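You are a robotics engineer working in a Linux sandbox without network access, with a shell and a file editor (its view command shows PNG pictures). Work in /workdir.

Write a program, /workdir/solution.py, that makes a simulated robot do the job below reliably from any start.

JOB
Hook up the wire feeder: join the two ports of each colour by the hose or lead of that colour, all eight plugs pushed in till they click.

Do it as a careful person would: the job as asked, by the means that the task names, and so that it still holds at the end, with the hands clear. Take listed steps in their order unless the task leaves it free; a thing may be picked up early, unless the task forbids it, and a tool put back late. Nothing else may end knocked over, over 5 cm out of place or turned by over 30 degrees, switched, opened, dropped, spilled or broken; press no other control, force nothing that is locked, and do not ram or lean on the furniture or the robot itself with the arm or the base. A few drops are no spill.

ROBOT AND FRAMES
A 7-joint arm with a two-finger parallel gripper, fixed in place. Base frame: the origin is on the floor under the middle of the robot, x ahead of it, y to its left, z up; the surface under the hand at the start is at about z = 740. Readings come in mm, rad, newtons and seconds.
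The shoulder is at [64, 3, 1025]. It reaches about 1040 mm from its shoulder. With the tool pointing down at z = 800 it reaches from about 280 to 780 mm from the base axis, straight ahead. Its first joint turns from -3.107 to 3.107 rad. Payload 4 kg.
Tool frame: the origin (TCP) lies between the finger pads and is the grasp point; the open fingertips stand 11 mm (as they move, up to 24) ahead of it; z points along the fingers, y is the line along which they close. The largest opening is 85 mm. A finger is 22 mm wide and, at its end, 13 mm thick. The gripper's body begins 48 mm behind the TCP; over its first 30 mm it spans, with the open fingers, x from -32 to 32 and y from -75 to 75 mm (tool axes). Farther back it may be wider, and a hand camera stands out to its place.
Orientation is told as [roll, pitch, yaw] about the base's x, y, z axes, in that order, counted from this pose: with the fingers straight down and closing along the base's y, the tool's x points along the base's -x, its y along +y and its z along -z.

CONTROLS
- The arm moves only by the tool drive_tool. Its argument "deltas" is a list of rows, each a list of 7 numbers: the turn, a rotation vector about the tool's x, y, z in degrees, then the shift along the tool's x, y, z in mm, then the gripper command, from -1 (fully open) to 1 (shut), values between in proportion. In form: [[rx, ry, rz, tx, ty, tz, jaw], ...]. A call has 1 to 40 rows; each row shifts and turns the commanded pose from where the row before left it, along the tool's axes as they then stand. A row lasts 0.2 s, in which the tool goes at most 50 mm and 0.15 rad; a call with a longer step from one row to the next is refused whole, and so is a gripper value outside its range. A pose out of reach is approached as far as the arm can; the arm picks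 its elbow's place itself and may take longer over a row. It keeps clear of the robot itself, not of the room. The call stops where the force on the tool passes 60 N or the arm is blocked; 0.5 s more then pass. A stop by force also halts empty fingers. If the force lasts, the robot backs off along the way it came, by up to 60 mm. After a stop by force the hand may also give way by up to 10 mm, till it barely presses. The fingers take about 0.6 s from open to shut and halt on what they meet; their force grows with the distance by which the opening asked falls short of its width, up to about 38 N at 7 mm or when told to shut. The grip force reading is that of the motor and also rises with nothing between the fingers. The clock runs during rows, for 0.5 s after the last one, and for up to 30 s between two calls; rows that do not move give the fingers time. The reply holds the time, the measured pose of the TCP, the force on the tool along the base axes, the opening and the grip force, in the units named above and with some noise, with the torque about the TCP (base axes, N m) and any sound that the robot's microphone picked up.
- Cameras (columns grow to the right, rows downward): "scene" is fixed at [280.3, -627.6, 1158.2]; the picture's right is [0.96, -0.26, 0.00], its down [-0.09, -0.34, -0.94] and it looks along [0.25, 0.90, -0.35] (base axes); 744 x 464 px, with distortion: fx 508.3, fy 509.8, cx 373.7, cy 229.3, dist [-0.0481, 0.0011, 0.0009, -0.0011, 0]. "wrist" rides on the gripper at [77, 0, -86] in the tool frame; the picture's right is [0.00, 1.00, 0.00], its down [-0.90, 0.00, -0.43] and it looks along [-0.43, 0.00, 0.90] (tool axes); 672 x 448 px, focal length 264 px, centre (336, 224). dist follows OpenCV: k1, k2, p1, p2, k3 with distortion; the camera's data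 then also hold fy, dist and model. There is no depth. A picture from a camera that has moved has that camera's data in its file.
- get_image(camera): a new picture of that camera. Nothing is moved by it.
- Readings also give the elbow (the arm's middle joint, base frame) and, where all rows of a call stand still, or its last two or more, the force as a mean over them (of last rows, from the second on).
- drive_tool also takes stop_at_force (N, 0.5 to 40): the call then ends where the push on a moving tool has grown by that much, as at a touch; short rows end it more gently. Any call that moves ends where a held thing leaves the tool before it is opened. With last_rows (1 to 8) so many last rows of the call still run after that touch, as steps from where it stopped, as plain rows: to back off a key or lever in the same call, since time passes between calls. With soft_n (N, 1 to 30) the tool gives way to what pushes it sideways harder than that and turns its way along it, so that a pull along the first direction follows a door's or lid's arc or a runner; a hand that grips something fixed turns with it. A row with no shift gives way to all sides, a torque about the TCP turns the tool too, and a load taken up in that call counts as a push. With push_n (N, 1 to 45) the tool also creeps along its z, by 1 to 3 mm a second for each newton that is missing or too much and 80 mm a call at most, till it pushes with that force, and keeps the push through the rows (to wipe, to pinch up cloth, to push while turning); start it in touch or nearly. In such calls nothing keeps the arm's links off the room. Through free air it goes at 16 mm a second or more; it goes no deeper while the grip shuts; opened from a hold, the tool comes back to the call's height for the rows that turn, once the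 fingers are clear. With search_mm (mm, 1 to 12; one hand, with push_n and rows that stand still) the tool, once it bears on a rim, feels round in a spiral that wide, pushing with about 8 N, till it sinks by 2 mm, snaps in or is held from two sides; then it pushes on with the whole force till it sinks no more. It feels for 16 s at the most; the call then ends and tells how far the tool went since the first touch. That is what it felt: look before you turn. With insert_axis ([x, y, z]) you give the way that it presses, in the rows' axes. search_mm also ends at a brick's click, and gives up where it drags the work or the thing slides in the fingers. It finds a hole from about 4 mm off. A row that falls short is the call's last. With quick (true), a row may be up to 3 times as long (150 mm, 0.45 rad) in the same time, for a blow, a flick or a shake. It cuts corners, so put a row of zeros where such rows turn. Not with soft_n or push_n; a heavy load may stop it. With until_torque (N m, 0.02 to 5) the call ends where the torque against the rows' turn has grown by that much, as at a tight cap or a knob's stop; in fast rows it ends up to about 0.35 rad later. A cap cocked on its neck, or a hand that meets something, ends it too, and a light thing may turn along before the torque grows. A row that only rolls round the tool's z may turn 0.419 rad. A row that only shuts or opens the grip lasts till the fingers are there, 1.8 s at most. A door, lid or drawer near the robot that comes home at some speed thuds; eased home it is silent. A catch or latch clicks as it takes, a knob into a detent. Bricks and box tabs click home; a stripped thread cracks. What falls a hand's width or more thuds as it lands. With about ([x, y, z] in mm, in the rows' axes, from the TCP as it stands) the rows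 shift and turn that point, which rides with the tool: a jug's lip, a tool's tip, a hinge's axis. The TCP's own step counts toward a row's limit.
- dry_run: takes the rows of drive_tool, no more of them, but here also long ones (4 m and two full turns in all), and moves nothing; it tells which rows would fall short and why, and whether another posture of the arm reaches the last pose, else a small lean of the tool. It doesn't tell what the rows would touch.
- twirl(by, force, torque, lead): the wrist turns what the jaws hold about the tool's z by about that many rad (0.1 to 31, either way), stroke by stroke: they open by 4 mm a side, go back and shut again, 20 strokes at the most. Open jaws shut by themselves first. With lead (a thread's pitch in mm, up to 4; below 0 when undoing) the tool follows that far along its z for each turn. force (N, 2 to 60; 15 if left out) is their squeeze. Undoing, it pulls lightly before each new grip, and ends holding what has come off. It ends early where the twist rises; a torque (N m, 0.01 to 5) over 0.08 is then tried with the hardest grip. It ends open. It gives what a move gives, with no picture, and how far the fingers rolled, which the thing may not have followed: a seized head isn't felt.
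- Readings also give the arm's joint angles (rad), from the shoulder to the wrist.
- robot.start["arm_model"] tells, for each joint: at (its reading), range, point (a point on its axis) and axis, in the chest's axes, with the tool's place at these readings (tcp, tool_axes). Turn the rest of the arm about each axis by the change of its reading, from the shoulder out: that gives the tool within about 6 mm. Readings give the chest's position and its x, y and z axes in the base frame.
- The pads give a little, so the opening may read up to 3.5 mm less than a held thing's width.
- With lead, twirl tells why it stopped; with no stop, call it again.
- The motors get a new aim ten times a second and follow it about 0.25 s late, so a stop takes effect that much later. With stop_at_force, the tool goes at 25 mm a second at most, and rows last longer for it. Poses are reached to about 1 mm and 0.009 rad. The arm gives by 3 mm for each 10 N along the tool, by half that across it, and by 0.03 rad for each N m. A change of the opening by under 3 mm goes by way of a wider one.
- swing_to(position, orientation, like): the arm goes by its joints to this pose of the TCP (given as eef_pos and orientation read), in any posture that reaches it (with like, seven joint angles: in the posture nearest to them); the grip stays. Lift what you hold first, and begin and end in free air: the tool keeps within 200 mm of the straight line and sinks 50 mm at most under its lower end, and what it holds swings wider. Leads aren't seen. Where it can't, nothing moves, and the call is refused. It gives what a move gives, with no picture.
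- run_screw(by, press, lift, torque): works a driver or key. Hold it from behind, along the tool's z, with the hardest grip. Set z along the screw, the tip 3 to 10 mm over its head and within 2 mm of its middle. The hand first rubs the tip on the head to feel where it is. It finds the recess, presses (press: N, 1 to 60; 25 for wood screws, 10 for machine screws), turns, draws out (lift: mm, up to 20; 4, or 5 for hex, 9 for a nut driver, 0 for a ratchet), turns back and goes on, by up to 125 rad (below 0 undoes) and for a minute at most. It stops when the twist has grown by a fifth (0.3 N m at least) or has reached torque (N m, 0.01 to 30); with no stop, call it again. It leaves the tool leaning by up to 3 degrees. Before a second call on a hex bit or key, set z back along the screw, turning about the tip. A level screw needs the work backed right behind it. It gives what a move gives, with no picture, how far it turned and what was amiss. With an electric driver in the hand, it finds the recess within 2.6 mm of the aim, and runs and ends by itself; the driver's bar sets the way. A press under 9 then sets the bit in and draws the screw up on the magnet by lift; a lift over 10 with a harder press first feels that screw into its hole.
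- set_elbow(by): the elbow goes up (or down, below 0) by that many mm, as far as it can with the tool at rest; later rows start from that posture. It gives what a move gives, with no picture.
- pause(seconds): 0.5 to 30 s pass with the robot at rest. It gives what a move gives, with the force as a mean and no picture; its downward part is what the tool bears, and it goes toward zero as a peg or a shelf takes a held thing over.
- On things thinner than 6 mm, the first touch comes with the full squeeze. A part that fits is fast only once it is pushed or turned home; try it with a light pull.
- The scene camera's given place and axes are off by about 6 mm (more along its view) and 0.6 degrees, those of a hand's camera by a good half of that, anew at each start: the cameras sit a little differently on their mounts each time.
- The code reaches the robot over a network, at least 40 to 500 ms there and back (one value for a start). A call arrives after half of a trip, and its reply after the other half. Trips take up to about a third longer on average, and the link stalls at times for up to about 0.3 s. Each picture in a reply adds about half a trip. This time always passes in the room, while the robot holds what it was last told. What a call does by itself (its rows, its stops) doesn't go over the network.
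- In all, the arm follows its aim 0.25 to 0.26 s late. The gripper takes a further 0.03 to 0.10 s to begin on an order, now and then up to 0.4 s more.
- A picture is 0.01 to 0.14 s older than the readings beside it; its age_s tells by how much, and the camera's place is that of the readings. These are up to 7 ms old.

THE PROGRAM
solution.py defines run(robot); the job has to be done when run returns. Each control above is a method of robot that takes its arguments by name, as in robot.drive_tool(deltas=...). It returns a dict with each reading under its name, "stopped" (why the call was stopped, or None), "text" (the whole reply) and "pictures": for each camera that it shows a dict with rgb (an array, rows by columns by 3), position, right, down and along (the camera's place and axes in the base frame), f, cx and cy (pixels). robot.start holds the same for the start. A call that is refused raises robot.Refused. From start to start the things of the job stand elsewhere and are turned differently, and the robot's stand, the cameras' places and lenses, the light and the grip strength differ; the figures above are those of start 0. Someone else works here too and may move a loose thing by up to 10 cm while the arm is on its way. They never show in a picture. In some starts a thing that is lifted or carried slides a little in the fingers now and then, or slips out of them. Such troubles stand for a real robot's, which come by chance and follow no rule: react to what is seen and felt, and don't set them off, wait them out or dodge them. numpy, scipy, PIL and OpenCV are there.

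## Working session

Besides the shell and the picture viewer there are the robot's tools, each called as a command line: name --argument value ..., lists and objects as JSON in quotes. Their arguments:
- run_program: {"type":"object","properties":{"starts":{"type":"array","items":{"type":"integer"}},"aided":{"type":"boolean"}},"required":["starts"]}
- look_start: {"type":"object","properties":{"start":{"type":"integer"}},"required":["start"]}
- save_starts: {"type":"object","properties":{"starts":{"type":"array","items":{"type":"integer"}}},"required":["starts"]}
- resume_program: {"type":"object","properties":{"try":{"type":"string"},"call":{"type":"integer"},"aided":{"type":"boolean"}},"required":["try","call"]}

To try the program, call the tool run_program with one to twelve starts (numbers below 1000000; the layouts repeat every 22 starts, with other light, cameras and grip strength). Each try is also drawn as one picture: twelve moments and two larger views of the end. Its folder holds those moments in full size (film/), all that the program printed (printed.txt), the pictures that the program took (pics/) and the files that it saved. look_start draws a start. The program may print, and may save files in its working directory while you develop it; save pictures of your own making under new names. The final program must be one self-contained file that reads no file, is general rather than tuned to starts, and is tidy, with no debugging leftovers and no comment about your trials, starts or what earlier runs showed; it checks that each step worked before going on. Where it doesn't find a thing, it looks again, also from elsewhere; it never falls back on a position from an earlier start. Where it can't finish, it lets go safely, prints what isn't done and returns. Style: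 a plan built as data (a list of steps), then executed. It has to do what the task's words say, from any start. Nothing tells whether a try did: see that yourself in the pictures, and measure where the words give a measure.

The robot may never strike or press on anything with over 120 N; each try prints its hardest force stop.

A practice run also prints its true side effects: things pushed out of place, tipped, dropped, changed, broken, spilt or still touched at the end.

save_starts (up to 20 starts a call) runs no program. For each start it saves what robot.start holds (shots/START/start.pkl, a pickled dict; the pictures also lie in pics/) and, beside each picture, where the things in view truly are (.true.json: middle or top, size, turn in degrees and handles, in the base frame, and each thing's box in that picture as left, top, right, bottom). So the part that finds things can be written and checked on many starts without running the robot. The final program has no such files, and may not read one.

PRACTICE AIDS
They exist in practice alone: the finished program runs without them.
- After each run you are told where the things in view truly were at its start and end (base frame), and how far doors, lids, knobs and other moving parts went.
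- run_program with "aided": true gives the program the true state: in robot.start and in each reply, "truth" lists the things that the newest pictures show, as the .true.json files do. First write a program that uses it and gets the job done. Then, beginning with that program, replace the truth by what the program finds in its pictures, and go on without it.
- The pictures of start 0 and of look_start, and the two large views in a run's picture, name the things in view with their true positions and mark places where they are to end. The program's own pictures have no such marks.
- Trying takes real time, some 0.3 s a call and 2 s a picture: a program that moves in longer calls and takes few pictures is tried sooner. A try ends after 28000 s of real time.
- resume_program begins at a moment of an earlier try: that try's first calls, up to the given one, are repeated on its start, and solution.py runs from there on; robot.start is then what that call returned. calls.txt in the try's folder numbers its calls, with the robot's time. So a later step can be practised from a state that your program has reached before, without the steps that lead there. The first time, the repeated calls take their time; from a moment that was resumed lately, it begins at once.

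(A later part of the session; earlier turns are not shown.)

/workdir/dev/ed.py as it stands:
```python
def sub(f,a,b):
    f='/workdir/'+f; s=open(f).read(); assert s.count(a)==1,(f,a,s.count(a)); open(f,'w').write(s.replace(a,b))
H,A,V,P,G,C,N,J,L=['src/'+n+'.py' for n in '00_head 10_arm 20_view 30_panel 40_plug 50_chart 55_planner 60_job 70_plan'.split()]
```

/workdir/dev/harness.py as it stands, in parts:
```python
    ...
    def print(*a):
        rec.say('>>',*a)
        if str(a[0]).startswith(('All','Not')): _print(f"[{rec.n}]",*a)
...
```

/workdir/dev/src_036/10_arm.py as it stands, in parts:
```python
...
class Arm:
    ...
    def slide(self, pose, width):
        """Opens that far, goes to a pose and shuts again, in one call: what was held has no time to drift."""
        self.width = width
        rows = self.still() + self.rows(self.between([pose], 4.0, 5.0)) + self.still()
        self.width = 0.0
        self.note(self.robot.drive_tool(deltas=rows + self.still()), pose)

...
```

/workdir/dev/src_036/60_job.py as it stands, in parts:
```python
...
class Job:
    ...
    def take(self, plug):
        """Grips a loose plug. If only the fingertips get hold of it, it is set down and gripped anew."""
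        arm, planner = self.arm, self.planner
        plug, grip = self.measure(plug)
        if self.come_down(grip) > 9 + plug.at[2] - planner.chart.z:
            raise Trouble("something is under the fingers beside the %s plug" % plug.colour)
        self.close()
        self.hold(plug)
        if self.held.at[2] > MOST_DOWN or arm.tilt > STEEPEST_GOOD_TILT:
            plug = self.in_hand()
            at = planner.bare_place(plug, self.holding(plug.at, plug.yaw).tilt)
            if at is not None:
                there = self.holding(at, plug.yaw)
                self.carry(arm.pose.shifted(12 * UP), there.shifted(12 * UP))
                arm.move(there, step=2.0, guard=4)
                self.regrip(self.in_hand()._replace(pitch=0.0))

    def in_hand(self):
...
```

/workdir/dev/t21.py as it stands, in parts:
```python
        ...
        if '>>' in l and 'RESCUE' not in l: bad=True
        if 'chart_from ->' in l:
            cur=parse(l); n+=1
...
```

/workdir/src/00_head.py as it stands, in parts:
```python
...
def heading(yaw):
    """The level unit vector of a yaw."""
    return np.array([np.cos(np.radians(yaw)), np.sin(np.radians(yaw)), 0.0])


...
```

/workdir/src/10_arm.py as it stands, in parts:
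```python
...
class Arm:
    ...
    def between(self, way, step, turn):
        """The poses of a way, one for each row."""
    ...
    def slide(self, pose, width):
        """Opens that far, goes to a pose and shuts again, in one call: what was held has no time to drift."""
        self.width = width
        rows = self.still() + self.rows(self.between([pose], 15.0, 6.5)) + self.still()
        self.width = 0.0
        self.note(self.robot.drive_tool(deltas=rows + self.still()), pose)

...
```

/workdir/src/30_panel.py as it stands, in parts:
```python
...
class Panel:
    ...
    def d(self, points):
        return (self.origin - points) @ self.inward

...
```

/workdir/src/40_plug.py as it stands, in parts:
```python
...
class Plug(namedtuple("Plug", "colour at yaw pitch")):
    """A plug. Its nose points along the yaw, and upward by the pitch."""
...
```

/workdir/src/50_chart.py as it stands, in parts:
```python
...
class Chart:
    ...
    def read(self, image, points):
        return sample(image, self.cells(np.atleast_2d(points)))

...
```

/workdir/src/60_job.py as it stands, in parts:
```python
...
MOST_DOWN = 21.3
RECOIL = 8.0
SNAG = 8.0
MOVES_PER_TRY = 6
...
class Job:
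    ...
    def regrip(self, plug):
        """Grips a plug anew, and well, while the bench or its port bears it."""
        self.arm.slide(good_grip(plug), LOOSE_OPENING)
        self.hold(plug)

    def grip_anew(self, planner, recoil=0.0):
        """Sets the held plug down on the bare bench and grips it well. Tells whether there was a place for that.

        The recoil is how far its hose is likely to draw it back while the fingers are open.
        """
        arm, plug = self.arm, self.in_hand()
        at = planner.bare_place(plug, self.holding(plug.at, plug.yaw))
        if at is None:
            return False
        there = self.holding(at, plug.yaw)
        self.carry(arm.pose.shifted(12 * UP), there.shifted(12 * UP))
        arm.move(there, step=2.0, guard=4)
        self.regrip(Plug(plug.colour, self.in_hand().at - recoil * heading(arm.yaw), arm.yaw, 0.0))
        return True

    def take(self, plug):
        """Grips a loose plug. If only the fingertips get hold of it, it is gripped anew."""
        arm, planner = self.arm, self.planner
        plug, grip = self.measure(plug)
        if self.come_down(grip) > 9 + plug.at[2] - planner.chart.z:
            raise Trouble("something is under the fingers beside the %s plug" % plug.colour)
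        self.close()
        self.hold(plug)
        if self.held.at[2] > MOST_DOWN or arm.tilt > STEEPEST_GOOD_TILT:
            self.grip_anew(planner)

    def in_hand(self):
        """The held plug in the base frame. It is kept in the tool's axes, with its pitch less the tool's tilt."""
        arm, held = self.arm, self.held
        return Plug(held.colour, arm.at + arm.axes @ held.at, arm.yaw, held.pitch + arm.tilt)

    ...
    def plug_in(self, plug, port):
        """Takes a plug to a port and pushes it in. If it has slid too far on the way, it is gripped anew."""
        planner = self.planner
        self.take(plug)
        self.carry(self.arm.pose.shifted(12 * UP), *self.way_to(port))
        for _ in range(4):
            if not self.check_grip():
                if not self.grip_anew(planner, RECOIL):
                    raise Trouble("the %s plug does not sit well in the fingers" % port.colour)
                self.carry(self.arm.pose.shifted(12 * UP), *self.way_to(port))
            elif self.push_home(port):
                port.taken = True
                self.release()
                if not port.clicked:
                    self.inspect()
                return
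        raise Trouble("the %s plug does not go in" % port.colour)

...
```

run_program --starts '[393,374,375,377,380,382,384,386,387,390,381,392]'

```text
start 393: the program ran to its end; ended at 1308 s after 645 calls; force stops 0; side effects: none; picture: runs/039_start393/film.png
truly, at the start (base frame, mm): red water hose middle [334.0, 397.0, 744.0]; red hose plug middle [219.0, 513.0, 749.0], turned 46.0 degrees; red hose plug middle [455.0, 289.0, 749.0], turned -134.0 degrees; blue water hose middle [395.0, 101.0, 744.0]; blue hose plug middle [289.0, 264.0, 749.0], turned 42.0 degrees; blue hose plug middle [512.0, -55.0, 749.0], turned -150.0 degrees; green gas hose middle [451.0, 126.0, 744.0]; green hose plug middle [357.0, 257.0, 749.0], turned 35.0 degrees; green hose plug middle [561.0, 6.0, 749.0], turned -138.0 degrees; yellow control lead middle [633.0, 75.0, 744.0]; yellow plug middle [504.0, 219.0, 749.0], turned 46.0 degrees; yellow plug middle [783.0, -46.0, 749.0], turned -134.0 degrees
truly, at the end (base frame, mm): red water hose middle [369.0, 333.0, 771.0]; red hose plug middle [405.0, 426.0, 780.0], turned -45.0 degrees; red hose plug middle [460.0, 370.0, 780.0], turned -44.0 degrees; blue water hose middle [363.0, 333.0, 789.0]; blue hose plug middle [362.0, 468.0, 780.0], turned -43.0 degrees; blue hose plug middle [500.0, 330.0, 780.0], turned 137.0 degrees; green gas hose middle [547.0, 155.0, 782.0]; green hose plug middle [583.0, 248.0, 780.0], turned 134.0 degrees; green hose plug middle [635.0, 196.0, 780.0], turned 136.0 degrees; yellow control lead middle [553.0, 147.0, 788.0]; yellow plug middle [542.0, 288.0, 780.0], turned 135.0 degrees; yellow plug middle [691.0, 140.0, 780.0], turned -45.0 degrees
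[645] All eight plugs are in.

start 374: the program ran to its end; ended at 1107 s after 608 calls; force stops 0; side effects: hu yellow lead b on the floor; picture: runs/039_start374/film.png
truly, at the start (base frame, mm): red water hose middle [627.0, 300.0, 744.0]; red hose plug middle [643.0, 461.0, 749.0], turned -1.0 degrees; red hose plug middle [585.0, 143.0, 749.0], turned 160.0 degrees; blue water hose middle [542.0, 497.0, 744.0]; blue hose plug middle [587.0, 685.0, 749.0], turned -8.0 degrees; blue hose plug middle [533.0, 304.0, 749.0], turned 177.0 degrees; green gas hose middle [515.0, 43.0, 744.0]; green hose plug middle [483.0, 203.0, 749.0], turned 13.0 degrees; green hose plug middle [556.0, -114.0, 749.0], turned -167.0 degrees; yellow control lead middle [442.0, 25.0, 744.0]; yellow plug middle [413.0, 216.0, 749.0], turned 13.0 degrees; yellow plug middle [503.0, -158.0, 749.0], turned -167.0 degrees
truly, at the end (base frame, mm): red water hose middle [547.0, 325.0, 771.0]; red hose plug middle [638.0, 365.0, 780.0], turned -90.0 degrees; red hose plug middle [638.0, 287.0, 780.0], turned -90.0 degrees; blue water hose middle [541.0, 325.0, 767.0]; blue hose plug middle [638.0, 425.0, 780.0], turned -90.0 degrees; blue hose plug middle [637.0, 229.0, 780.0], turned -90.0 degrees; green gas hose middle [546.0, 80.0, 771.0]; green hose plug middle [637.0, 113.0, 780.0], turned -90.0 degrees; green hose plug middle [637.0, 40.0, 780.0], turned -90.0 degrees
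[608] Not done: a yellow port has no plug; a yellow port has no plug.

start 375: the program ran to its end; ended at 848 s after 406 calls; force stops 0; side effects: none; picture: runs/039_start375/film.png
truly, at the start (base frame, mm): red water hose middle [508.0, 311.0, 744.0]; red hose plug middle [546.0, 469.0, 749.0], turned -12.0 degrees; red hose plug middle [481.0, 151.0, 749.0], turned 168.0 degrees; blue water hose middle [389.0, 362.0, 744.0]; blue hose plug middle [398.0, 555.0, 749.0], turned 2.0 degrees; blue hose plug middle [413.0, 171.0, 749.0], turned -178.0 degrees; green gas hose middle [593.0, -37.0, 746.0]; green hose plug middle [552.0, 121.0, 749.0], turned 19.0 degrees; green hose plug middle [640.0, -193.0, 749.0], turned -167.0 degrees; yellow control lead middle [590.0, -95.0, 744.0]; yellow plug middle [625.0, 94.0, 749.0], turned -5.0 degrees; yellow plug middle [592.0, -287.0, 749.0], turned 176.0 degrees
truly, at the end (base frame, mm): red water hose middle [547.0, 325.0, 772.0]; red hose plug middle [638.0, 365.0, 780.0], turned -90.0 degrees; red hose plug middle [638.0, 287.0, 780.0], turned -90.0 degrees; blue water hose middle [541.0, 327.0, 767.0]; blue hose plug middle [638.0, 425.0, 780.0], turned -90.0 degrees; blue hose plug middle [637.0, 229.0, 780.0], turned -91.0 degrees; green gas hose middle [549.0, 71.0, 770.0]; green hose plug middle [637.0, 113.0, 780.0], turned -91.0 degrees; green hose plug middle [638.0, 40.0, 780.0], turned -90.0 degrees; yellow control lead middle [541.0, 67.0, 771.0]; yellow plug middle [637.0, 170.0, 780.0], turned -89.0 degrees; yellow plug middle [637.0, -40.0, 780.0], turned -91.0 degrees
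[406] All eight plugs are in.

start 377: the program ran to its end; ended at 1372 s after 642 calls; force stops 0; side effects: hu blue lead a on the floor; hu blue lead b on the floor; picture: runs/039_start377/film.png
truly, at the start (base frame, mm): red water hose middle [599.0, 323.0, 744.0]; red hose plug middle [590.0, 485.0, 749.0], turned 5.0 degrees; red hose plug middle [618.0, 161.0, 749.0], turned -175.0 degrees; blue water hose middle [479.0, 398.0, 744.0]; blue hose plug middle [538.0, 582.0, 749.0], turned -13.0 degrees; blue hose plug middle [451.0, 207.0, 749.0], turned 167.0 degrees; green gas hose middle [601.0, -30.0, 744.0]; green hose plug middle [571.0, 130.0, 749.0], turned 12.0 degrees; green hose plug middle [639.0, -188.0, 749.0], turned -168.0 degrees; yellow control lead middle [486.0, -82.0, 744.0]; yellow plug middle [509.0, 110.0, 749.0], turned -2.0 degrees; yellow plug middle [495.0, -275.0, 749.0], turned 178.0 degrees
truly, at the end (base frame, mm): red water hose middle [547.0, 327.0, 769.0]; red hose plug middle [637.0, 365.0, 779.0], turned -90.0 degrees; red hose plug middle [638.0, 287.0, 780.0], turned -90.0 degrees; green gas hose middle [546.0, 80.0, 770.0]; green hose plug middle [637.0, 113.0, 780.0], turned -91.0 degrees; green hose plug middle [637.0, 40.0, 780.0], turned -90.0 degrees; yellow control lead middle [543.0, 66.0, 764.0]; yellow plug middle [637.0, 171.0, 780.0], turned -90.0 degrees; yellow plug middle [637.0, -40.0, 780.0], turned -90.0 degrees
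[642] Not done: a blue port has no plug; a blue port has no plug.

start 380: the program ran to its end; ended at 943 s after 559 calls; force stops 0; side effects: hu blue lead a on the floor; hu blue lead b on the floor; picture: runs/039_start380/film.png
truly, at the start (base frame, mm): red water hose middle [362.0, 264.0, 744.0]; red hose plug middle [299.0, 414.0, 749.0], turned 24.0 degrees; red hose plug middle [433.0, 118.0, 749.0], turned -156.0 degrees; blue water hose middle [212.0, 324.0, 744.0]; blue hose plug middle [89.0, 473.0, 749.0], turned 45.0 degrees; blue hose plug middle [359.0, 198.0, 749.0], turned -136.0 degrees; green gas hose middle [709.0, 124.0, 744.0]; green hose plug middle [578.0, 221.0, 749.0], turned 55.0 degrees; green hose plug middle [844.0, 35.0, 749.0], turned -125.0 degrees; yellow control lead middle [614.0, 172.0, 746.0]; yellow plug middle [451.0, 278.0, 749.0], turned 62.0 degrees; yellow plug middle [792.0, 99.0, 749.0], turned -118.0 degrees
truly, at the end (base frame, mm): red water hose middle [368.0, 334.0, 771.0]; red hose plug middle [405.0, 426.0, 780.0], turned -45.0 degrees; red hose plug middle [460.0, 371.0, 780.0], turned -45.0 degrees; green gas hose middle [543.0, 159.0, 770.0]; green hose plug middle [583.0, 248.0, 780.0], turned -45.0 degrees; green hose plug middle [635.0, 196.0, 780.0], turned -45.0 degrees; yellow control lead middle [553.0, 147.0, 771.0]; yellow plug middle [542.0, 289.0, 780.0], turned -45.0 degrees; yellow plug middle [691.0, 140.0, 780.0], turned -45.0 degrees
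[559] Not done: a blue port has no plug; a blue port has no plug.

start 382: the program ran to its end; ended at 1218 s after 495 calls; force stops 0; side effects: none; picture: runs/039_start382/film.png
truly, at the start (base frame, mm): red water hose middle [614.0, 376.0, 744.0]; red hose plug middle [664.0, 531.0, 749.0], turned -16.0 degrees; red hose plug middle [573.0, 219.0, 749.0], turned 164.0 degrees; blue water hose middle [401.0, 331.0, 744.0]; blue hose plug middle [426.0, 523.0, 749.0], turned -2.0 degrees; blue hose plug middle [410.0, 138.0, 749.0], turned 178.0 degrees; green gas hose middle [486.0, 4.0, 744.0]; green hose plug middle [491.0, 166.0, 749.0], turned 0.0 degrees; green hose plug middle [491.0, -159.0, 749.0], turned 180.0 degrees; yellow control lead middle [620.0, -15.0, 744.0]; yellow plug middle [623.0, 178.0, 749.0], turned 4.0 degrees; yellow plug middle [649.0, -206.0, 749.0], turned -176.0 degrees
truly, at the end (base frame, mm): red water hose middle [547.0, 325.0, 771.0]; red hose plug middle [638.0, 365.0, 780.0], turned -90.0 degrees; red hose plug middle [637.0, 286.0, 780.0], turned -89.0 degrees; blue water hose middle [542.0, 332.0, 786.0]; blue hose plug middle [638.0, 425.0, 780.0], turned -90.0 degrees; blue hose plug middle [637.0, 229.0, 780.0], turned 93.0 degrees; green gas hose middle [547.0, 78.0, 768.0]; green hose plug middle [638.0, 113.0, 780.0], turned -90.0 degrees; green hose plug middle [637.0, 40.0, 779.0], turned -90.0 degrees; yellow control lead middle [543.0, 65.0, 772.0]; yellow plug middle [638.0, 171.0, 780.0], turned -90.0 degrees; yellow plug middle [637.0, -40.0, 780.0], turned -91.0 degrees
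[495] All eight plugs are in.

start 384: the program ran to its end; ended at 1373 s after 767 calls; force stops 0; side effects: hu yellow lead a on the floor; hu yellow lead b on the floor; picture: runs/039_start384/film.png
truly, at the start (base frame, mm): red water hose middle [348.0, 394.0, 744.0]; red hose plug middle [245.0, 519.0, 749.0], turned 41.0 degrees; red hose plug middle [460.0, 276.0, 749.0], turned -139.0 degrees; blue water hose middle [283.0, 297.0, 744.0]; blue hose plug middle [165.0, 450.0, 749.0], turned 43.0 degrees; blue hose plug middle [426.0, 167.0, 749.0], turned -137.0 degrees; green gas hose middle [652.0, 115.0, 744.0]; green hose plug middle [539.0, 232.0, 749.0], turned 45.0 degrees; green hose plug middle [770.0, 3.0, 749.0], turned -135.0 degrees; yellow control lead middle [518.0, 46.0, 744.0]; yellow plug middle [367.0, 167.0, 749.0], turned 56.0 degrees; yellow plug middle [686.0, -49.0, 749.0], turned -124.0 degrees
truly, at the end (base frame, mm): red water hose middle [369.0, 333.0, 771.0]; red hose plug middle [405.0, 426.0, 780.0], turned -45.0 degrees; red hose plug middle [460.0, 371.0, 780.0], turned -44.0 degrees; blue water hose middle [361.0, 334.0, 788.0]; blue hose plug middle [362.0, 468.0, 780.0], turned -45.0 degrees; blue hose plug middle [500.0, 330.0, 780.0], turned 134.0 degrees; green gas hose middle [542.0, 160.0, 771.0]; green hose plug middle [583.0, 248.0, 780.0], turned -46.0 degrees; green hose plug middle [635.0, 196.0, 780.0], turned -45.0 degrees
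[767] Not done: a yellow port has no plug; a yellow port has no plug.

start 386: the program ran to its end; ended at 1392 s after 602 calls; force stops 0; side effects: none; picture: runs/039_start386/film.png
truly, at the start (base frame, mm): red water hose middle [584.0, 327.0, 744.0]; red hose plug middle [564.0, 488.0, 749.0], turned 9.0 degrees; red hose plug middle [614.0, 167.0, 749.0], turned -171.0 degrees; blue water hose middle [637.0, 523.0, 744.0]; blue hose plug middle [684.0, 711.0, 749.0], turned -9.0 degrees; blue hose plug middle [622.0, 331.0, 749.0], turned 171.0 degrees; green gas hose middle [453.0, 92.0, 744.0]; green hose plug middle [488.0, 251.0, 749.0], turned -11.0 degrees; green hose plug middle [426.0, -68.0, 749.0], turned 169.0 degrees; yellow control lead middle [538.0, -92.0, 744.0]; yellow plug middle [539.0, 101.0, 749.0], turned 5.0 degrees; yellow plug middle [570.0, -283.0, 749.0], turned -175.0 degrees
truly, at the end (base frame, mm): red water hose middle [558.0, 330.0, 773.0]; red hose plug middle [637.0, 365.0, 780.0], turned -90.0 degrees; red hose plug middle [638.0, 287.0, 780.0], turned -90.0 degrees; blue water hose middle [541.0, 327.0, 767.0]; blue hose plug middle [638.0, 425.0, 780.0], turned 90.0 degrees; blue hose plug middle [637.0, 229.0, 779.0], turned 89.0 degrees; green gas hose middle [546.0, 79.0, 768.0]; green hose plug middle [637.0, 113.0, 779.0], turned -91.0 degrees; green hose plug middle [637.0, 40.0, 780.0], turned -89.0 degrees; yellow control lead middle [542.0, 67.0, 771.0]; yellow plug middle [637.0, 170.0, 780.0], turned -89.0 degrees; yellow plug middle [637.0, -40.0, 780.0], turned -91.0 degrees
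[602] All eight plugs are in.

start 387: the program ran to its end; ended at 918 s after 428 calls; force stops 0; side effects: none; picture: runs/039_start387/film.png
truly, at the start (base frame, mm): red water hose middle [581.0, 456.0, 744.0]; red hose plug middle [568.0, 618.0, 749.0], turned 6.0 degrees; red hose plug middle [603.0, 294.0, 749.0], turned -174.0 degrees; blue water hose middle [488.0, 470.0, 744.0]; blue hose plug middle [503.0, 662.0, 749.0], turned 0.0 degrees; blue hose plug middle [506.0, 277.0, 749.0], turned -180.0 degrees; green gas hose middle [563.0, 3.0, 744.0]; green hose plug middle [570.0, 165.0, 749.0], turned -1.0 degrees; green hose plug middle [565.0, -159.0, 749.0], turned 179.0 degrees; yellow control lead middle [493.0, -68.0, 744.0]; yellow plug middle [452.0, 121.0, 749.0], turned 17.0 degrees; yellow plug middle [564.0, -247.0, 749.0], turned -163.0 degrees
truly, at the end (base frame, mm): red water hose middle [547.0, 326.0, 770.0]; red hose plug middle [638.0, 365.0, 780.0], turned -90.0 degrees; red hose plug middle [637.0, 287.0, 779.0], turned -90.0 degrees; blue water hose middle [541.0, 327.0, 765.0]; blue hose plug middle [638.0, 425.0, 780.0], turned -90.0 degrees; blue hose plug middle [637.0, 229.0, 780.0], turned -90.0 degrees; green gas hose middle [546.0, 79.0, 769.0]; green hose plug middle [637.0, 113.0, 779.0], turned -90.0 degrees; green hose plug middle [637.0, 40.0, 780.0], turned -90.0 degrees; yellow control lead middle [543.0, 63.0, 782.0]; yellow plug middle [637.0, 170.0, 780.0], turned 85.0 degrees; yellow plug middle [637.0, -40.0, 780.0], turned -90.0 degrees
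[428] All eight plugs are in.

start 390: the program ran to its end; ended at 1240 s after 635 calls; force stops 0; side effects: none; picture: runs/039_start390/film.png
truly, at the start (base frame, mm): red water hose middle [347.0, 406.0, 744.0]; red hose plug middle [227.0, 516.0, 749.0], turned 49.0 degrees; red hose plug middle [473.0, 303.0, 749.0], turned -131.0 degrees; blue water hose middle [251.0, 271.0, 744.0]; blue hose plug middle [100.0, 391.0, 749.0], turned 57.0 degrees; blue hose plug middle [421.0, 178.0, 749.0], turned -124.0 degrees; green gas hose middle [643.0, 120.0, 744.0]; green hose plug middle [522.0, 230.0, 749.0], turned 49.0 degrees; green hose plug middle [768.0, 17.0, 749.0], turned -131.0 degrees; yellow control lead middle [446.0, 40.0, 744.0]; yellow plug middle [334.0, 197.0, 749.0], turned 40.0 degrees; yellow plug middle [583.0, -97.0, 749.0], turned -140.0 degrees
truly, at the end (base frame, mm): red water hose middle [369.0, 334.0, 773.0]; red hose plug middle [405.0, 426.0, 780.0], turned -45.0 degrees; red hose plug middle [460.0, 371.0, 780.0], turned -45.0 degrees; blue water hose middle [360.0, 334.0, 789.0]; blue hose plug middle [362.0, 468.0, 780.0], turned 135.0 degrees; blue hose plug middle [500.0, 329.0, 780.0], turned 135.0 degrees; green gas hose middle [541.0, 162.0, 768.0]; green hose plug middle [583.0, 248.0, 780.0], turned -45.0 degrees; green hose plug middle [635.0, 196.0, 780.0], turned -45.0 degrees; yellow control lead middle [549.0, 146.0, 770.0]; yellow plug middle [542.0, 288.0, 780.0], turned -43.0 degrees; yellow plug middle [691.0, 140.0, 780.0], turned -46.0 degrees
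[635] All eight plugs are in.

start 381: the program ran to its end; ended at 850 s after 407 calls; force stops 0; side effects: none; picture: runs/039_start381/film.png
truly, at the start (base frame, mm): red water hose middle [572.0, 444.0, 744.0]; red hose plug middle [617.0, 600.0, 749.0], turned -14.0 degrees; red hose plug middle [536.0, 285.0, 749.0], turned 166.0 degrees; blue water hose middle [404.0, 374.0, 744.0]; blue hose plug middle [436.0, 565.0, 749.0], turned -5.0 degrees; blue hose plug middle [405.0, 181.0, 749.0], turned 175.0 degrees; green gas hose middle [537.0, -53.0, 744.0]; green hose plug middle [564.0, 107.0, 749.0], turned -8.0 degrees; green hose plug middle [519.0, -215.0, 749.0], turned 172.0 degrees; yellow control lead middle [430.0, -37.0, 744.0]; yellow plug middle [485.0, 148.0, 749.0], turned -12.0 degrees; yellow plug middle [406.0, -229.0, 749.0], turned 168.0 degrees
truly, at the end (base frame, mm): red water hose middle [497.0, 324.0, 772.0]; red hose plug middle [587.0, 365.0, 780.0], turned -90.0 degrees; red hose plug middle [588.0, 287.0, 780.0], turned -90.0 degrees; blue water hose middle [492.0, 327.0, 765.0]; blue hose plug middle [588.0, 425.0, 780.0], turned 90.0 degrees; blue hose plug middle [588.0, 229.0, 780.0], turned 90.0 degrees; green gas hose middle [496.0, 78.0, 771.0]; green hose plug middle [588.0, 113.0, 780.0], turned -90.0 degrees; green hose plug middle [587.0, 40.0, 780.0], turned -90.0 degrees; yellow control lead middle [495.0, 67.0, 788.0]; yellow plug middle [587.0, 171.0, 780.0], turned 88.0 degrees; yellow plug middle [587.0, -40.0, 780.0], turned -93.0 degrees
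[407] All eight plugs are in.

start 392: the program ran to its end; ended at 1440 s after 663 calls; force stops 0; side effects: hu yellow lead a on the floor; hu yellow lead b on the floor; picture: runs/039_start392/film.png
truly, at the start (base frame, mm): red water hose middle [627.0, 449.0, 744.0]; red hose plug middle [666.0, 607.0, 749.0], turned -12.0 degrees; red hose plug middle [597.0, 290.0, 749.0], turned 168.0 degrees; blue water hose middle [511.0, 471.0, 744.0]; blue hose plug middle [521.0, 664.0, 749.0], turned 2.0 degrees; blue hose plug middle [533.0, 279.0, 749.0], turned -178.0 degrees; green gas hose middle [575.0, -6.0, 744.0]; green hose plug middle [571.0, 157.0, 749.0], turned 3.0 degrees; green hose plug middle [588.0, -168.0, 749.0], turned -177.0 degrees; yellow control lead middle [444.0, -7.0, 744.0]; yellow plug middle [502.0, 177.0, 749.0], turned -13.0 degrees; yellow plug middle [418.0, -198.0, 749.0], turned 167.0 degrees
truly, at the end (base frame, mm): red water hose middle [547.0, 328.0, 771.0]; red hose plug middle [637.0, 365.0, 780.0], turned -91.0 degrees; red hose plug middle [638.0, 287.0, 780.0], turned -90.0 degrees; blue water hose middle [541.0, 325.0, 766.0]; blue hose plug middle [637.0, 424.0, 780.0], turned -89.0 degrees; blue hose plug middle [638.0, 229.0, 780.0], turned -90.0 degrees; green gas hose middle [546.0, 79.0, 769.0]; green hose plug middle [637.0, 113.0, 780.0], turned -91.0 degrees; green hose plug middle [638.0, 40.0, 780.0], turned -90.0 degrees
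[663] Not done: a yellow port has no plug; a yellow port has no plug.
```

```bash
cd /workdir; cat runs/039_start*/log.txt | grep -c SLID; grep -h ANEW runs/039_start*/log.txt | awk '{print $5}' | sort | uniq -c; for d in runs/039_start*; do echo == $d; grep -e '>>' -e thud $d/log.txt | grep -v -e 'no place to take' -e 'All eight' | sed -e 's/ p\[.*heard/ heard/' | awk '/SLID/{s=$0; next} /ANEW True/{s="";next} {if(s)print s; s=""; print}' | cut -c1-120 | head -12; done; python3 - <<'E'
import glob,re
for b in ('038','039'):
  out={}
  for f in sorted(glob.glob(f'runs/{b}_start*/log.txt')):
    L=[l for l in open(f) if l.startswith('[')]
    for i,l in enumerate(L):
        m=re.search(r"SLID \('(\w+)', (\d)\)",l)
        if not m: continue
        st=0;r='?'
        for k in L[i+1:]:
            if 'regrip' in k and st==0: st=1
            if 'do not hold' in k: r='LOST' if st else 'x'; break
            if 'chart_from' in k: break
            if st and 'check_grip ->' in k: r=round(float(re.search(r'\[\s*([-\d.]+)',k.split('->')[1])[1])); break
        out.setdefault((m[1],m[2]),[]).append(r)
  print(b); [print('  ',k,v) for k,v in sorted(out.items())]
E
```

```text
42
      1 False
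     73 True
== runs/039_start374
[173 355s] >> connect: the blue plug does not lie as it was charted
[273 562s] >> SLID ('yellow', 0) 15
[285 599s] >> connect: the fingers do not hold the yellow plug by its barrel
[296 616s] >> RESCUE yellow shift 484 (-51, 297, 750.1)
   308 645.9 drive 3  heard: thud | 
   309 649.2 drive 13  heard: thud | 
[608 1107s] >> Not done: a yellow port has no plug; a yellow port has no plug.
== runs/039_start375
[193 418s] >> connect: the yellow plug does not go in
[277 592s] >> ANEW False (-237, 80, 781.6)
[277 592s] >> connect: the yellow plug does not sit well in the fingers
== runs/039_start377
[128 317s] >> connect: the hand or the lead has snagged
[185 437s] >> SLID ('red', 1) 18
[192 455s] >> connect: the fingers do not hold the red plug by its barrel
[320 761s] >> SLID ('blue', 0) 15
   330 794.7 drive 5  heard: thud, thud, thud | 
[330 795s] >> connect: the fingers do not hold the blue plug by its barrel
[642 1372s] >> Not done: a blue port has no plug; a blue port has no plug.
== runs/039_start380
[245 494s] >> SLID ('blue', 0) 19
[256 525s] >> connect: the fingers do not hold the blue plug by its barrel
   257 526.5 drive 1  heard: thud, thud | 
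[559 943s] >> Not done: a blue port has no plug; a blue port has no plug.
== runs/039_start381
[153 315s] >> SLID ('yellow', 0) 16
[163 341s] >> connect: the fingers do not hold the yellow plug by its barrel
[174 357s] >> RESCUE yellow shift 682 (-48, 298, 748.8)
[218 442s] >> RESCUE blue shift 519 (-6, 296, 748.8)
[320 671s] >> connect: the blue plug does not go in
== runs/039_start382
[252 614s] >> SLID ('blue', 0) 14
[265 657s] >> connect: the fingers do not hold the blue plug by its barrel
[276 676s] >> RESCUE blue shift 484 (42, 298, 748.9)
[390 959s] >> connect: the blue plug does not lie as it was charted
[451 1122s] >> connect: the blue plug does not go in
== runs/039_start384
[184 369s] >> SLID ('blue', 0) 15
[195 402s] >> connect: the fingers do not hold the blue plug by its barrel
[206 418s] >> RESCUE blue shift 552 (36, 296, 748.9)
[351 677s] >> connect: the fingers do not hold the yellow plug by its barrel
[362 693s] >> RESCUE yellow shift 486 (-59, 297, 748.9)
[412 779s] >> connect: the yellow plug does not lie as it was charted
   501 929.7 drive 40 stop_at_force=8.0 heard: thud, thud | stopped in row 34: the force on the tool changed by as much 
[502 938s] >> connect: the hand or the lead has snagged
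[767 1373s] >> Not done: a yellow port has no plug; a yellow port has no plug.
== runs/039_start386
[145 341s] >> connect: the fingers do not hold the green plug by its barrel
[157 361s] >> RESCUE green plug_in 29 (-210, 296, 749.4)
[252 585s] >> connect: the hand or the lead has snagged
[331 787s] >> connect: the blue plug does not go in
[353 827s] >> connect: something is under the fingers beside the blue plug
[369 858s] >> connect: something is under the fingers beside the blue plug
[533 1246s] >> connect: the yellow plug is not seen between the fingers
[548 1279s] >> connect: the yellow plug does not lie as it was charted
== runs/039_start387
[157 342s] >> SLID ('yellow', 0) 17
[171 380s] >> connect: the fingers do not hold the yellow plug by its barrel
[182 397s] >> RESCUE yellow shift 486 (-65, 296, 749.2)
[223 479s] >> RESCUE yellow plug_in 142 (-160, 298, 749.2)
[307 676s] >> connect: the yellow plug does not go in
[360 767s] >> connect: something is under the fingers beside the blue plug
== runs/039_start390
[154 304s] >> SLID ('blue', 0) 18
[165 335s] >> connect: the fingers do not hold the blue plug by its barrel
[176 350s] >> RESCUE blue shift 553 (50, 298, 749.4)
[338 660s] >> connect: the yellow plug does not go in
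[384 739s] >> connect: something is under the fingers beside the yellow plug
[401 768s] >> connect: something is under the fingers beside the yellow plug
[417 799s] >> connect: something is under the fingers beside the yellow plug
[474 913s] >> connect: something is under the fingers beside the yellow plug
[490 940s] >> connect: something is under the fingers beside the yellow plug
== runs/039_start392
[59 146s] >> RESCUE blue shift 503 (94, 296, 749.1)
[173 413s] >> connect: the red lead does not come to lie where its plug can be gripped
[350 845s] >> SLID ('yellow', 0) 15
[360 882s] >> connect: the fingers do not hold the yellow plug by its barrel
   361 883.2 drive 1  heard: thud, thud | 
[663 1440s] >> Not done: a yellow port has no plug; a yellow port has no plug.
== runs/039_start393
[125 300s] >> connect: the fingers do not hold the blue plug by its barrel
[136 317s] >> RESCUE blue plug_in 90 (32, 297, 748.6)
[316 729s] >> SLID ('yellow', 0) 16
[326 758s] >> connect: the fingers do not hold the yellow plug by its barrel
[337 776s] >> RESCUE yellow shift 482 (-53, 297, 748.6)
038
   ('blue', '0') ['LOST', 'LOST', 'LOST', 'LOST', 'LOST', 12, 'LOST', 16, 'LOST', 'LOST']
   ('blue', '1') [12, 'LOST']
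   ('green', '0') [10, 11, 10, 10, 13, -1, 13, 14, -5, 8, 9]
   ('green', '1') [3, 3]
   ('red', '0') [-4, 15, 7, 18, '?', 16, 0]
   ('red', '1') ['?', 4, 4, -1]
   ('yellow', '0') ['LOST', 16, -1, -6, 11, 12, 'LOST', 'LOST', 18]
   ('yellow', '1') [16, 18, 21, 21]
039
   ('blue', '0') [13, -15, 'LOST', 'LOST', 22, 'LOST', 'LOST', 'LOST', 18]
   ('blue', '1') [19, 16]
   ('green', '0') [12, 8, -7, 12, 11, 13, 8, 15]
   ('green', '1') [6, 1]
   ('red', '0') [5, -2, 8, 15, -15]
   ('red', '1') ['x', 12]
   ('yellow', '0') ['LOST', 18, 8, -1, 'LOST', 13, 13, 'LOST', 21, 'LOST', 'LOST']
   ('yellow', '1') [18, '?', 17]
```

```bash
cd /workdir && python3 - <<'E'
import glob,re
for f in sorted(glob.glob('runs/03[89]_start*/log.txt')):
    L=[l.rstrip() for l in open(f) if l.startswith('[')]
    for i,l in enumerate(L):
        m=re.search(r"do not hold the (\w+)",l)
        if m and 'regrip' in L[i-1]:
            ch=next(k for k in L[i:] if 'chart_from' in k)
            cg=next(k for k in L[i::-1] if 'check_grip' in k)
            c=re.search(m[1][0]+r'\[(.*?)\]',ch.split('->')[1])
            print(f[5:17],m[1],cg.split('array')[1][:22],L[i-1].split('regrip')[1],'=>',c and c[1])
E
grep -B3 'do not hold' runs/03[89]_start*/log.txt | grep -o ' w[0-9.]* q6' | awk 'NR%2==0' | sort | uniq -c
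```

```text
038_start352 yellow ([12.4, -0. , 15.7]),   (-29, 68, 749.1) => (-34, 172, 6)
038_start353 blue ([16.3,  0. , 13.5]),   (31, 71, 749.9) => 
038_start355 blue ([17.2,  0. , 13.9]),   (30, 74, 749.5) => (51, 188, 0)
038_start358 blue ([13.5, -0. , 14.5]),   (31, 68, 749.4) => (4, 198, -12)
038_start360 yellow ([23.6, -0. , 13.2]),   (-27, 82, 748.5) => (-42, 118, 42)
038_start360 blue ([13.3, -0. , 14.5]),   (29, 70, 750.1) => (7, 214, -6)
038_start362 blue ([19.1, -0. , 13.6]),   (30, 77, 749.2) => (26, 152, -6)
038_start365 red ([18.1, -0. , 10.4]),   (166, 70, 749.2) => (266, 125, 72), (-41, 184, -96)
038_start365 yellow ([19.4,  0. , 14.3]),   (-29, 74, 748.7) => (-36, 172, 0)
038_start365 blue ([25.3, -0. , 13.3]),   (31, 81, 748.4) => (47, 114, -42)
038_start368 blue ([15.4, -0. , 15.3]),   (30, 70, 748.9) => 
038_start368 yellow ([12.9, -0. , 16.5]),   (-28, 67, 749.2) => (-77, 170, -12)
038_start368 yellow ([12.9, -0. , 16.5]),   (-40, 122, 748.7) => (-36, 189, -12)
038_start370 blue ([21.4, -0. , 13.9]),   (30, 76, 749.9) => (22, 185, -12)
038_start371 blue ([15.7, -0. , 15.5]),   (30, 71, 748.8) => (13, 148, -12)
039_start374 yellow ([15.5,  0. , 14.2]),   (-29, 78, 750.2) => (-59, 172, -6)
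039_start377 blue ([14.2,  0. , 14.1]),   (30, 79, 749.3) => 
039_start380 blue ([18.5,  0. , 14.9]),   (30, 81, 747.9) => 
039_start381 yellow ([14.3, -0. , 15.8]),   (-28, 78, 748.8) => (-35, 175, 0)
039_start382 blue ([13.8,  0. , 15. ]),   (30, 77, 748.6) => (29, 188, -6)
039_start384 blue ([15.8,  0. , 14.9]),   (30, 78, 749.4) => (23, 170, 0)
039_start384 yellow ([13.1, -0. , 17.1]),   (-29, 77, 748.7) => (-46, 168, 6)
039_start386 green ([11.1,  0. , 17.4]),   (-86, 70, 749.0) => (-81, 40, 30)
039_start387 yellow ([15.9, -0. , 15.7]),   (-29, 76, 750.2) => (-66, 174, 0)
039_start390 blue ([17.2, -0. , 13.7]),   (30, 80, 749.4) => (7, 163, -12)
039_start392 yellow ([14.1,  0. , 16.3]),   (-28, 77, 749.1) => 
039_start393 blue ([18. ,  0. , 15.4]),   (30, 82, 749.7) => (-31, 167, -24)
039_start393 yellow ([14.6, -0. , 16.5]),   (-27, 78, 748.4) => (-44, 175, 0)
     12  w0.0 q6
      6  w0.1 q6
      6  w0.2 q6
      1  w14.3 q6
      1  w14.5 q6
      1  w21.5 q6
      1  w5.0 q6
      1  w8.7 q6
      1  w9.0 q6
```

```bash
cd /workdir && python3 - <<'E'
exec(open('dev/ed.py').read())
sub(J,'''    def grip_anew(self, planner, recoil=0.0):
        """Sets the held plug down on the bare bench and grips it well. Tells whether there was a place for that.

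        The recoil is how far its hose is likely to draw it back while the fingers are open.
        """
''','''    def grip_anew(self, planner):
        """Sets the held plug down on the bare bench and grips it well. Tells whether there was a place for that."""
''')
sub(J,'''        self.regrip(Plug(plug.colour, self.in_hand().at - recoil * heading(arm.yaw), arm.yaw, 0.0))
''','''        self.regrip(self.in_hand()._replace(pitch=0.0))
''')
sub(J,'self.grip_anew(planner, RECOIL)','self.grip_anew(planner)')
sub(J,'RECOIL = 8.0\n','')
sub(A,'self.between([pose], 15.0, 6.5)','self.between([pose], 4.0, 5.0)')
E
mkdir -p dev/src_040 && cp src/*.py dev/src_040/
f(){ grep '^\[' runs/$1/log.txt | awk -F'[][]' -v a=$2 -v b=$3 '{split($2,x," "); if (x[1]>=a && x[1]<=b) print}' | grep -v -e '] fit' | sed 's/chart_from -> //; s/, /,/g' | cut -c1-170; }
f 038_start355 95 215; echo; f 039_start390 338 530; grep -c 'something is under' runs/0{28,29,30,35,36}_start*/log.txt | grep -v ':0'
```

```text
[97 190s] r[(-31,34,-78),(280,62,90)] b[(380,115,78),(14,200,-102)] y[(-468,156,-90)]
[97 190s] plug_in ('red',(280,62,749.0),'->',(166,0,780.0))
[101 198s] measure -> ((281,62,749.0),0,'tilt',12.0,'w',58.0,'roll',0.0,'perch',False)
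[107 206s] come_down -> -0.3
[109 208s] hold -> (array([ 0.3, 0. ,18.2]),np.float64(-12.0))
[112 222s] check_grip -> (array([ 0.9,-0. ,19.3]),np.float64(-11.8))
[118 233s] press -> (True,np.float64(-1.3))
[118 233s] push_home -> (True,(167,20,779.3))
[129 247s] r[(-58,138,-84)] b[(14,199,-102),(378,116,78)] y[(-469,155,-90)]
[129 247s] plug_in ('red',(-58,138,749.0),'->',(88,0,780.0))
[133 253s] measure -> ((-59,138,749.0),0,'tilt',12.0,'w',28.0,'roll',0.0,'perch',False)
[137 259s] come_down -> 13.1
[137 259s] >> connect: something is under the fingers beside the red plug
[147 274s] r[(-57,138,-84)] b[(15,199,-102),(379,115,78)] y[(-469,155,-90)]
[147 274s] plug_in ('red',(-57,138,749.0),'->',(88,0,780.0))
[151 280s] measure -> ((-59,137,749.0),0,'tilt',12.0,'w',28.0,'roll',0.0,'perch',False)
[153 284s] come_down -> 13.1
[153 284s] >> connect: something is under the fingers beside the red plug
[163 298s] r[(-58,138,-84)] b[(14,199,-102),(379,115,78)] y[(-469,155,-90)]
[163 298s] plug_in ('red',(-58,138,749.0),'->',(88,0,780.0))
[167 305s] measure -> ((-58,137,749.0),0,'tilt',12.0,'w',28.0,'roll',0.0,'perch',False)
[167 305s] >> SLID ('red',1) 16
[172 311s] come_down -> 17.0
[172 311s] >> connect: something is under the fingers beside the red plug
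[182 326s] r[(-57,138,-84)] b[(15,200,-102),(380,115,78)] y[(-469,156,-90)]
[182 326s] plug_in ('red',(-57,138,749.0),'->',(88,0,780.0))
[186 333s] measure -> ((-58,137,749.0),0,'tilt',12.0,'w',28.0,'roll',0.0,'perch',False)
[191 339s] come_down -> 12.9
[191 339s] >> connect: something is under the fingers beside the red plug
[201 355s] r[(-57,138,-84)] b[(379,115,78),(15,200,-102)] y[(-468,155,-90)]
[201 355s] shift ('red',(89,144,766.0),70,22.0,'->',(100,164,766.0),56)
[206 366s] come_down -> 0.0

[338 660s] >> connect: the yellow plug does not go in
[351 680s] b[] y[(-239,109,-30),(45,283,108)]
[351 680s] plug_in ('yellow',(-239,109,749.4),'->',(-239,0,780.4))
[355 686s] measure -> ((-239,110,749.4),0,'tilt',12.0,'w',28.0,'roll',0.0,'perch',False)
[361 696s] come_down -> -0.6
[362 697s] hold -> (array([ 0.8, 0. ,16.7]),np.float64(-12.2))
[364 704s] check_grip -> (array([ 0.3,-0. ,18. ]),np.float64(-11.9))
[367 713s] press -> (True,np.float64(-1.7))
[367 713s] push_home -> (True,(-239,19,779.8))
[378 727s] b[] y[(7,261,126)]
[378 727s] plug_in ('yellow',(7,261,749.4),'->',(-28,0,780.4))
[382 736s] measure -> ((7,261,747.1),-10,'tilt',12.0,'w',28.0,'roll',0.0,'perch',True)
[384 739s] come_down -> 15.2
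[384 739s] >> connect: something is under the fingers beside the yellow plug
[394 755s] b[] y[(5,262,126)]
[394 755s] plug_in ('yellow',(5,262,749.4),'->',(-28,0,780.4))
[398 764s] measure -> ((6,262,747.5),-6,'tilt',12.0,'w',28.0,'roll',0.0,'perch',True)
[401 768s] come_down -> 14.4
[401 768s] >> connect: something is under the fingers beside the yellow plug
[411 785s] b[] y[(2,261,126)]
[411 785s] plug_in ('yellow',(2,261,749.4),'->',(-28,0,780.4))
[415 795s] measure -> ((3,261,749.4),0,'tilt',12.0,'w',28.0,'roll',0.0,'perch',True)
[417 799s] come_down -> 13.4
[417 799s] >> connect: something is under the fingers beside the yellow plug
[427 815s] b[] y[(2,260,126)]
[427 815s] shift ('yellow',(-47,231,766.4),114,22.0,'->',(3,145,766.4),90)
[432 829s] come_down -> -0.5
[446 856s] b[] y[]
[446 856s] shift ('yellow',(10,150,766.4),-90,22.0,'->',(-44,172,766.4),-70)
[451 869s] come_down -> -0.7
[466 899s] b[] y[(34,179,96)]
[466 899s] plug_in ('yellow',(34,179,749.4),'->',(-28,0,780.4))
[470 907s] measure -> ((35,179,749.4),0,'tilt',12.0,'w',28.0,'roll',0.0,'perch',True)
[474 913s] come_down -> 17.8
[474 913s] >> connect: something is under the fingers beside the yellow plug
[484 928s] b[] y[(33,179,96)]
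[484 928s] plug_in ('yellow',(33,179,749.4),'->',(-28,0,780.4))
[488 936s] measure -> ((34,180,749.4),0,'tilt',12.0,'w',28.0,'roll',0.0,'perch',True)
[490 940s] come_down -> 17.0
[490 940s] >> connect: something is under the fingers beside the yellow plug
[500 954s] proud yellow 0.1
[500 954s] proud green 0.0
[500 954s] proud green 0.1
[500 954s] proud blue 1.2
[500 954s] proud red 0.1
[500 954s] proud red -0.1
[500 954s] reseat ('blue',np.float64(1.2))
[503 965s] hold -> (array([-1.7, 0. ,18.2]),np.float64(-11.9))
[504 968s] press -> (False,np.float64(0.9))
[515 982s] b[] y[]
[515 982s] shift ('blue',(40,249,765.5),4,22.0,'->',(147,199,765.5),-73)
[522 995s] come_down -> -0.6
runs/028_start178/log.txt:1
runs/028_start179/log.txt:4
runs/029_start172/log.txt:1
runs/030_start200/log.txt:1
runs/030_start207/log.txt:2
runs/030_start210/log.txt:1
runs/030_start216/log.txt:1
runs/030_start222/log.txt:1
runs/035_start244/log.txt:1
runs/035_start247/log.txt:2
runs/035_start255/log.txt:1
runs/035_start260/log.txt:1
```

```bash
cd /workdir && ./build.sh && diff dev/src_036/60_job.py src/60_job.py | head -120
```

```text
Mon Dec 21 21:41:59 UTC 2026
167a168,179
>     def grip_anew(self, planner):
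>         """Sets the held plug down on the bare bench and grips it well. Tells whether there was a place for that."""
>         arm, plug = self.arm, self.in_hand()
>         at = planner.bare_place(plug, self.holding(plug.at, plug.yaw))
>         if at is None:
>             return False
>         there = self.holding(at, plug.yaw)
>         self.carry(arm.pose.shifted(12 * UP), there.shifted(12 * UP))
>         arm.move(there, step=2.0, guard=4)
>         self.regrip(self.in_hand()._replace(pitch=0.0))
>         return True
> 
169c181
<         """Grips a loose plug. If only the fingertips get hold of it, it is set down and gripped anew."""
---
>         """Grips a loose plug. If only the fingertips get hold of it, it is gripped anew."""
177,183c189
<             plug = self.in_hand()
<             at = planner.bare_place(plug, self.holding(plug.at, plug.yaw).tilt)
<             if at is not None:
<                 there = self.holding(at, plug.yaw)
<                 self.carry(arm.pose.shifted(12 * UP), there.shifted(12 * UP))
<                 arm.move(there, step=2.0, guard=4)
<                 self.regrip(self.in_hand()._replace(pitch=0.0))
---
>             self.grip_anew(planner)
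191,196c197,202
<         """Looks at how the plug sits in the fingers now, for it may have slid."""
<         arm, view, guess = self.arm, self.look(), self.in_hand()
<         spread = np.array([4.0, 0.5, 1.5, 1.5, 12.0])
<         fits = [fit_plug([view], guess, spread)]
<         if fits[0][1] < 0.8:
<             fits += [fit_plug([view], guess, spread, [x, 0, 0, 0, pitch]) for x in (-5, 5) for pitch in (-20, 0, 20)]
---
>         """Looks at how the plug sits in the fingers now, for it may have slid. Tells whether it can go in like that."""
>         arm, view, guess, fits = self.arm, self.look(), self.in_hand(), []
>         for pitch, slide in grid((0, -20, 20), (0, -6, 6, -12, 12, -18, -24)):
>             fits.append(fit_plug([view], guess, np.array([4.0, 0.5, 1.5, 1.5, 12.0]), [slide, 0, 0, 0, pitch]))
>             if fits[-1][1] > 0.8:
>                 break
197a204,205
>         if share < 0.55 or not arm.holds:
>             raise Trouble("the %s plug is not seen between the fingers" % plug.colour)
199,200c207,208
<         if share < 0.55 or abs(arm.opening - 2 * BARREL_RADIUS) > 2.0 or self.held.at[0] > BARREL_HALF - 2:
<             raise Trouble("the %s plug does not sit well in the fingers" % guess.colour)
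---
>         askew = abs(self.held.pitch + self.holding(plug.at, plug.yaw).tilt)
>         return abs(arm.opening - 2 * BARREL_RADIUS) < 2.0 and self.held.at[0] < BARREL_HALF - 2 and askew < 6
256,257d263
<         if abs(self.held.pitch + seat.tilt) > 6:
<             raise Trouble("the %s plug is askew in the fingers" % port.colour)
311c317,318
<         """Takes a plug to a port and pushes it in."""
---
>         """Takes a plug to a port and pushes it in. If it has slid too far on the way, it is gripped anew."""
>         planner = self.planner
314,316c321,326
<         for _ in range(3):
<             self.check_grip()
<             if self.push_home(port):
---
>         for _ in range(4):
>             if not self.check_grip():
>                 if not self.grip_anew(planner):
>                     raise Trouble("the %s plug does not sit well in the fingers" % port.colour)
>                 self.carry(self.arm.pose.shifted(12 * UP), *self.way_to(port))
>             elif self.push_home(port):
```

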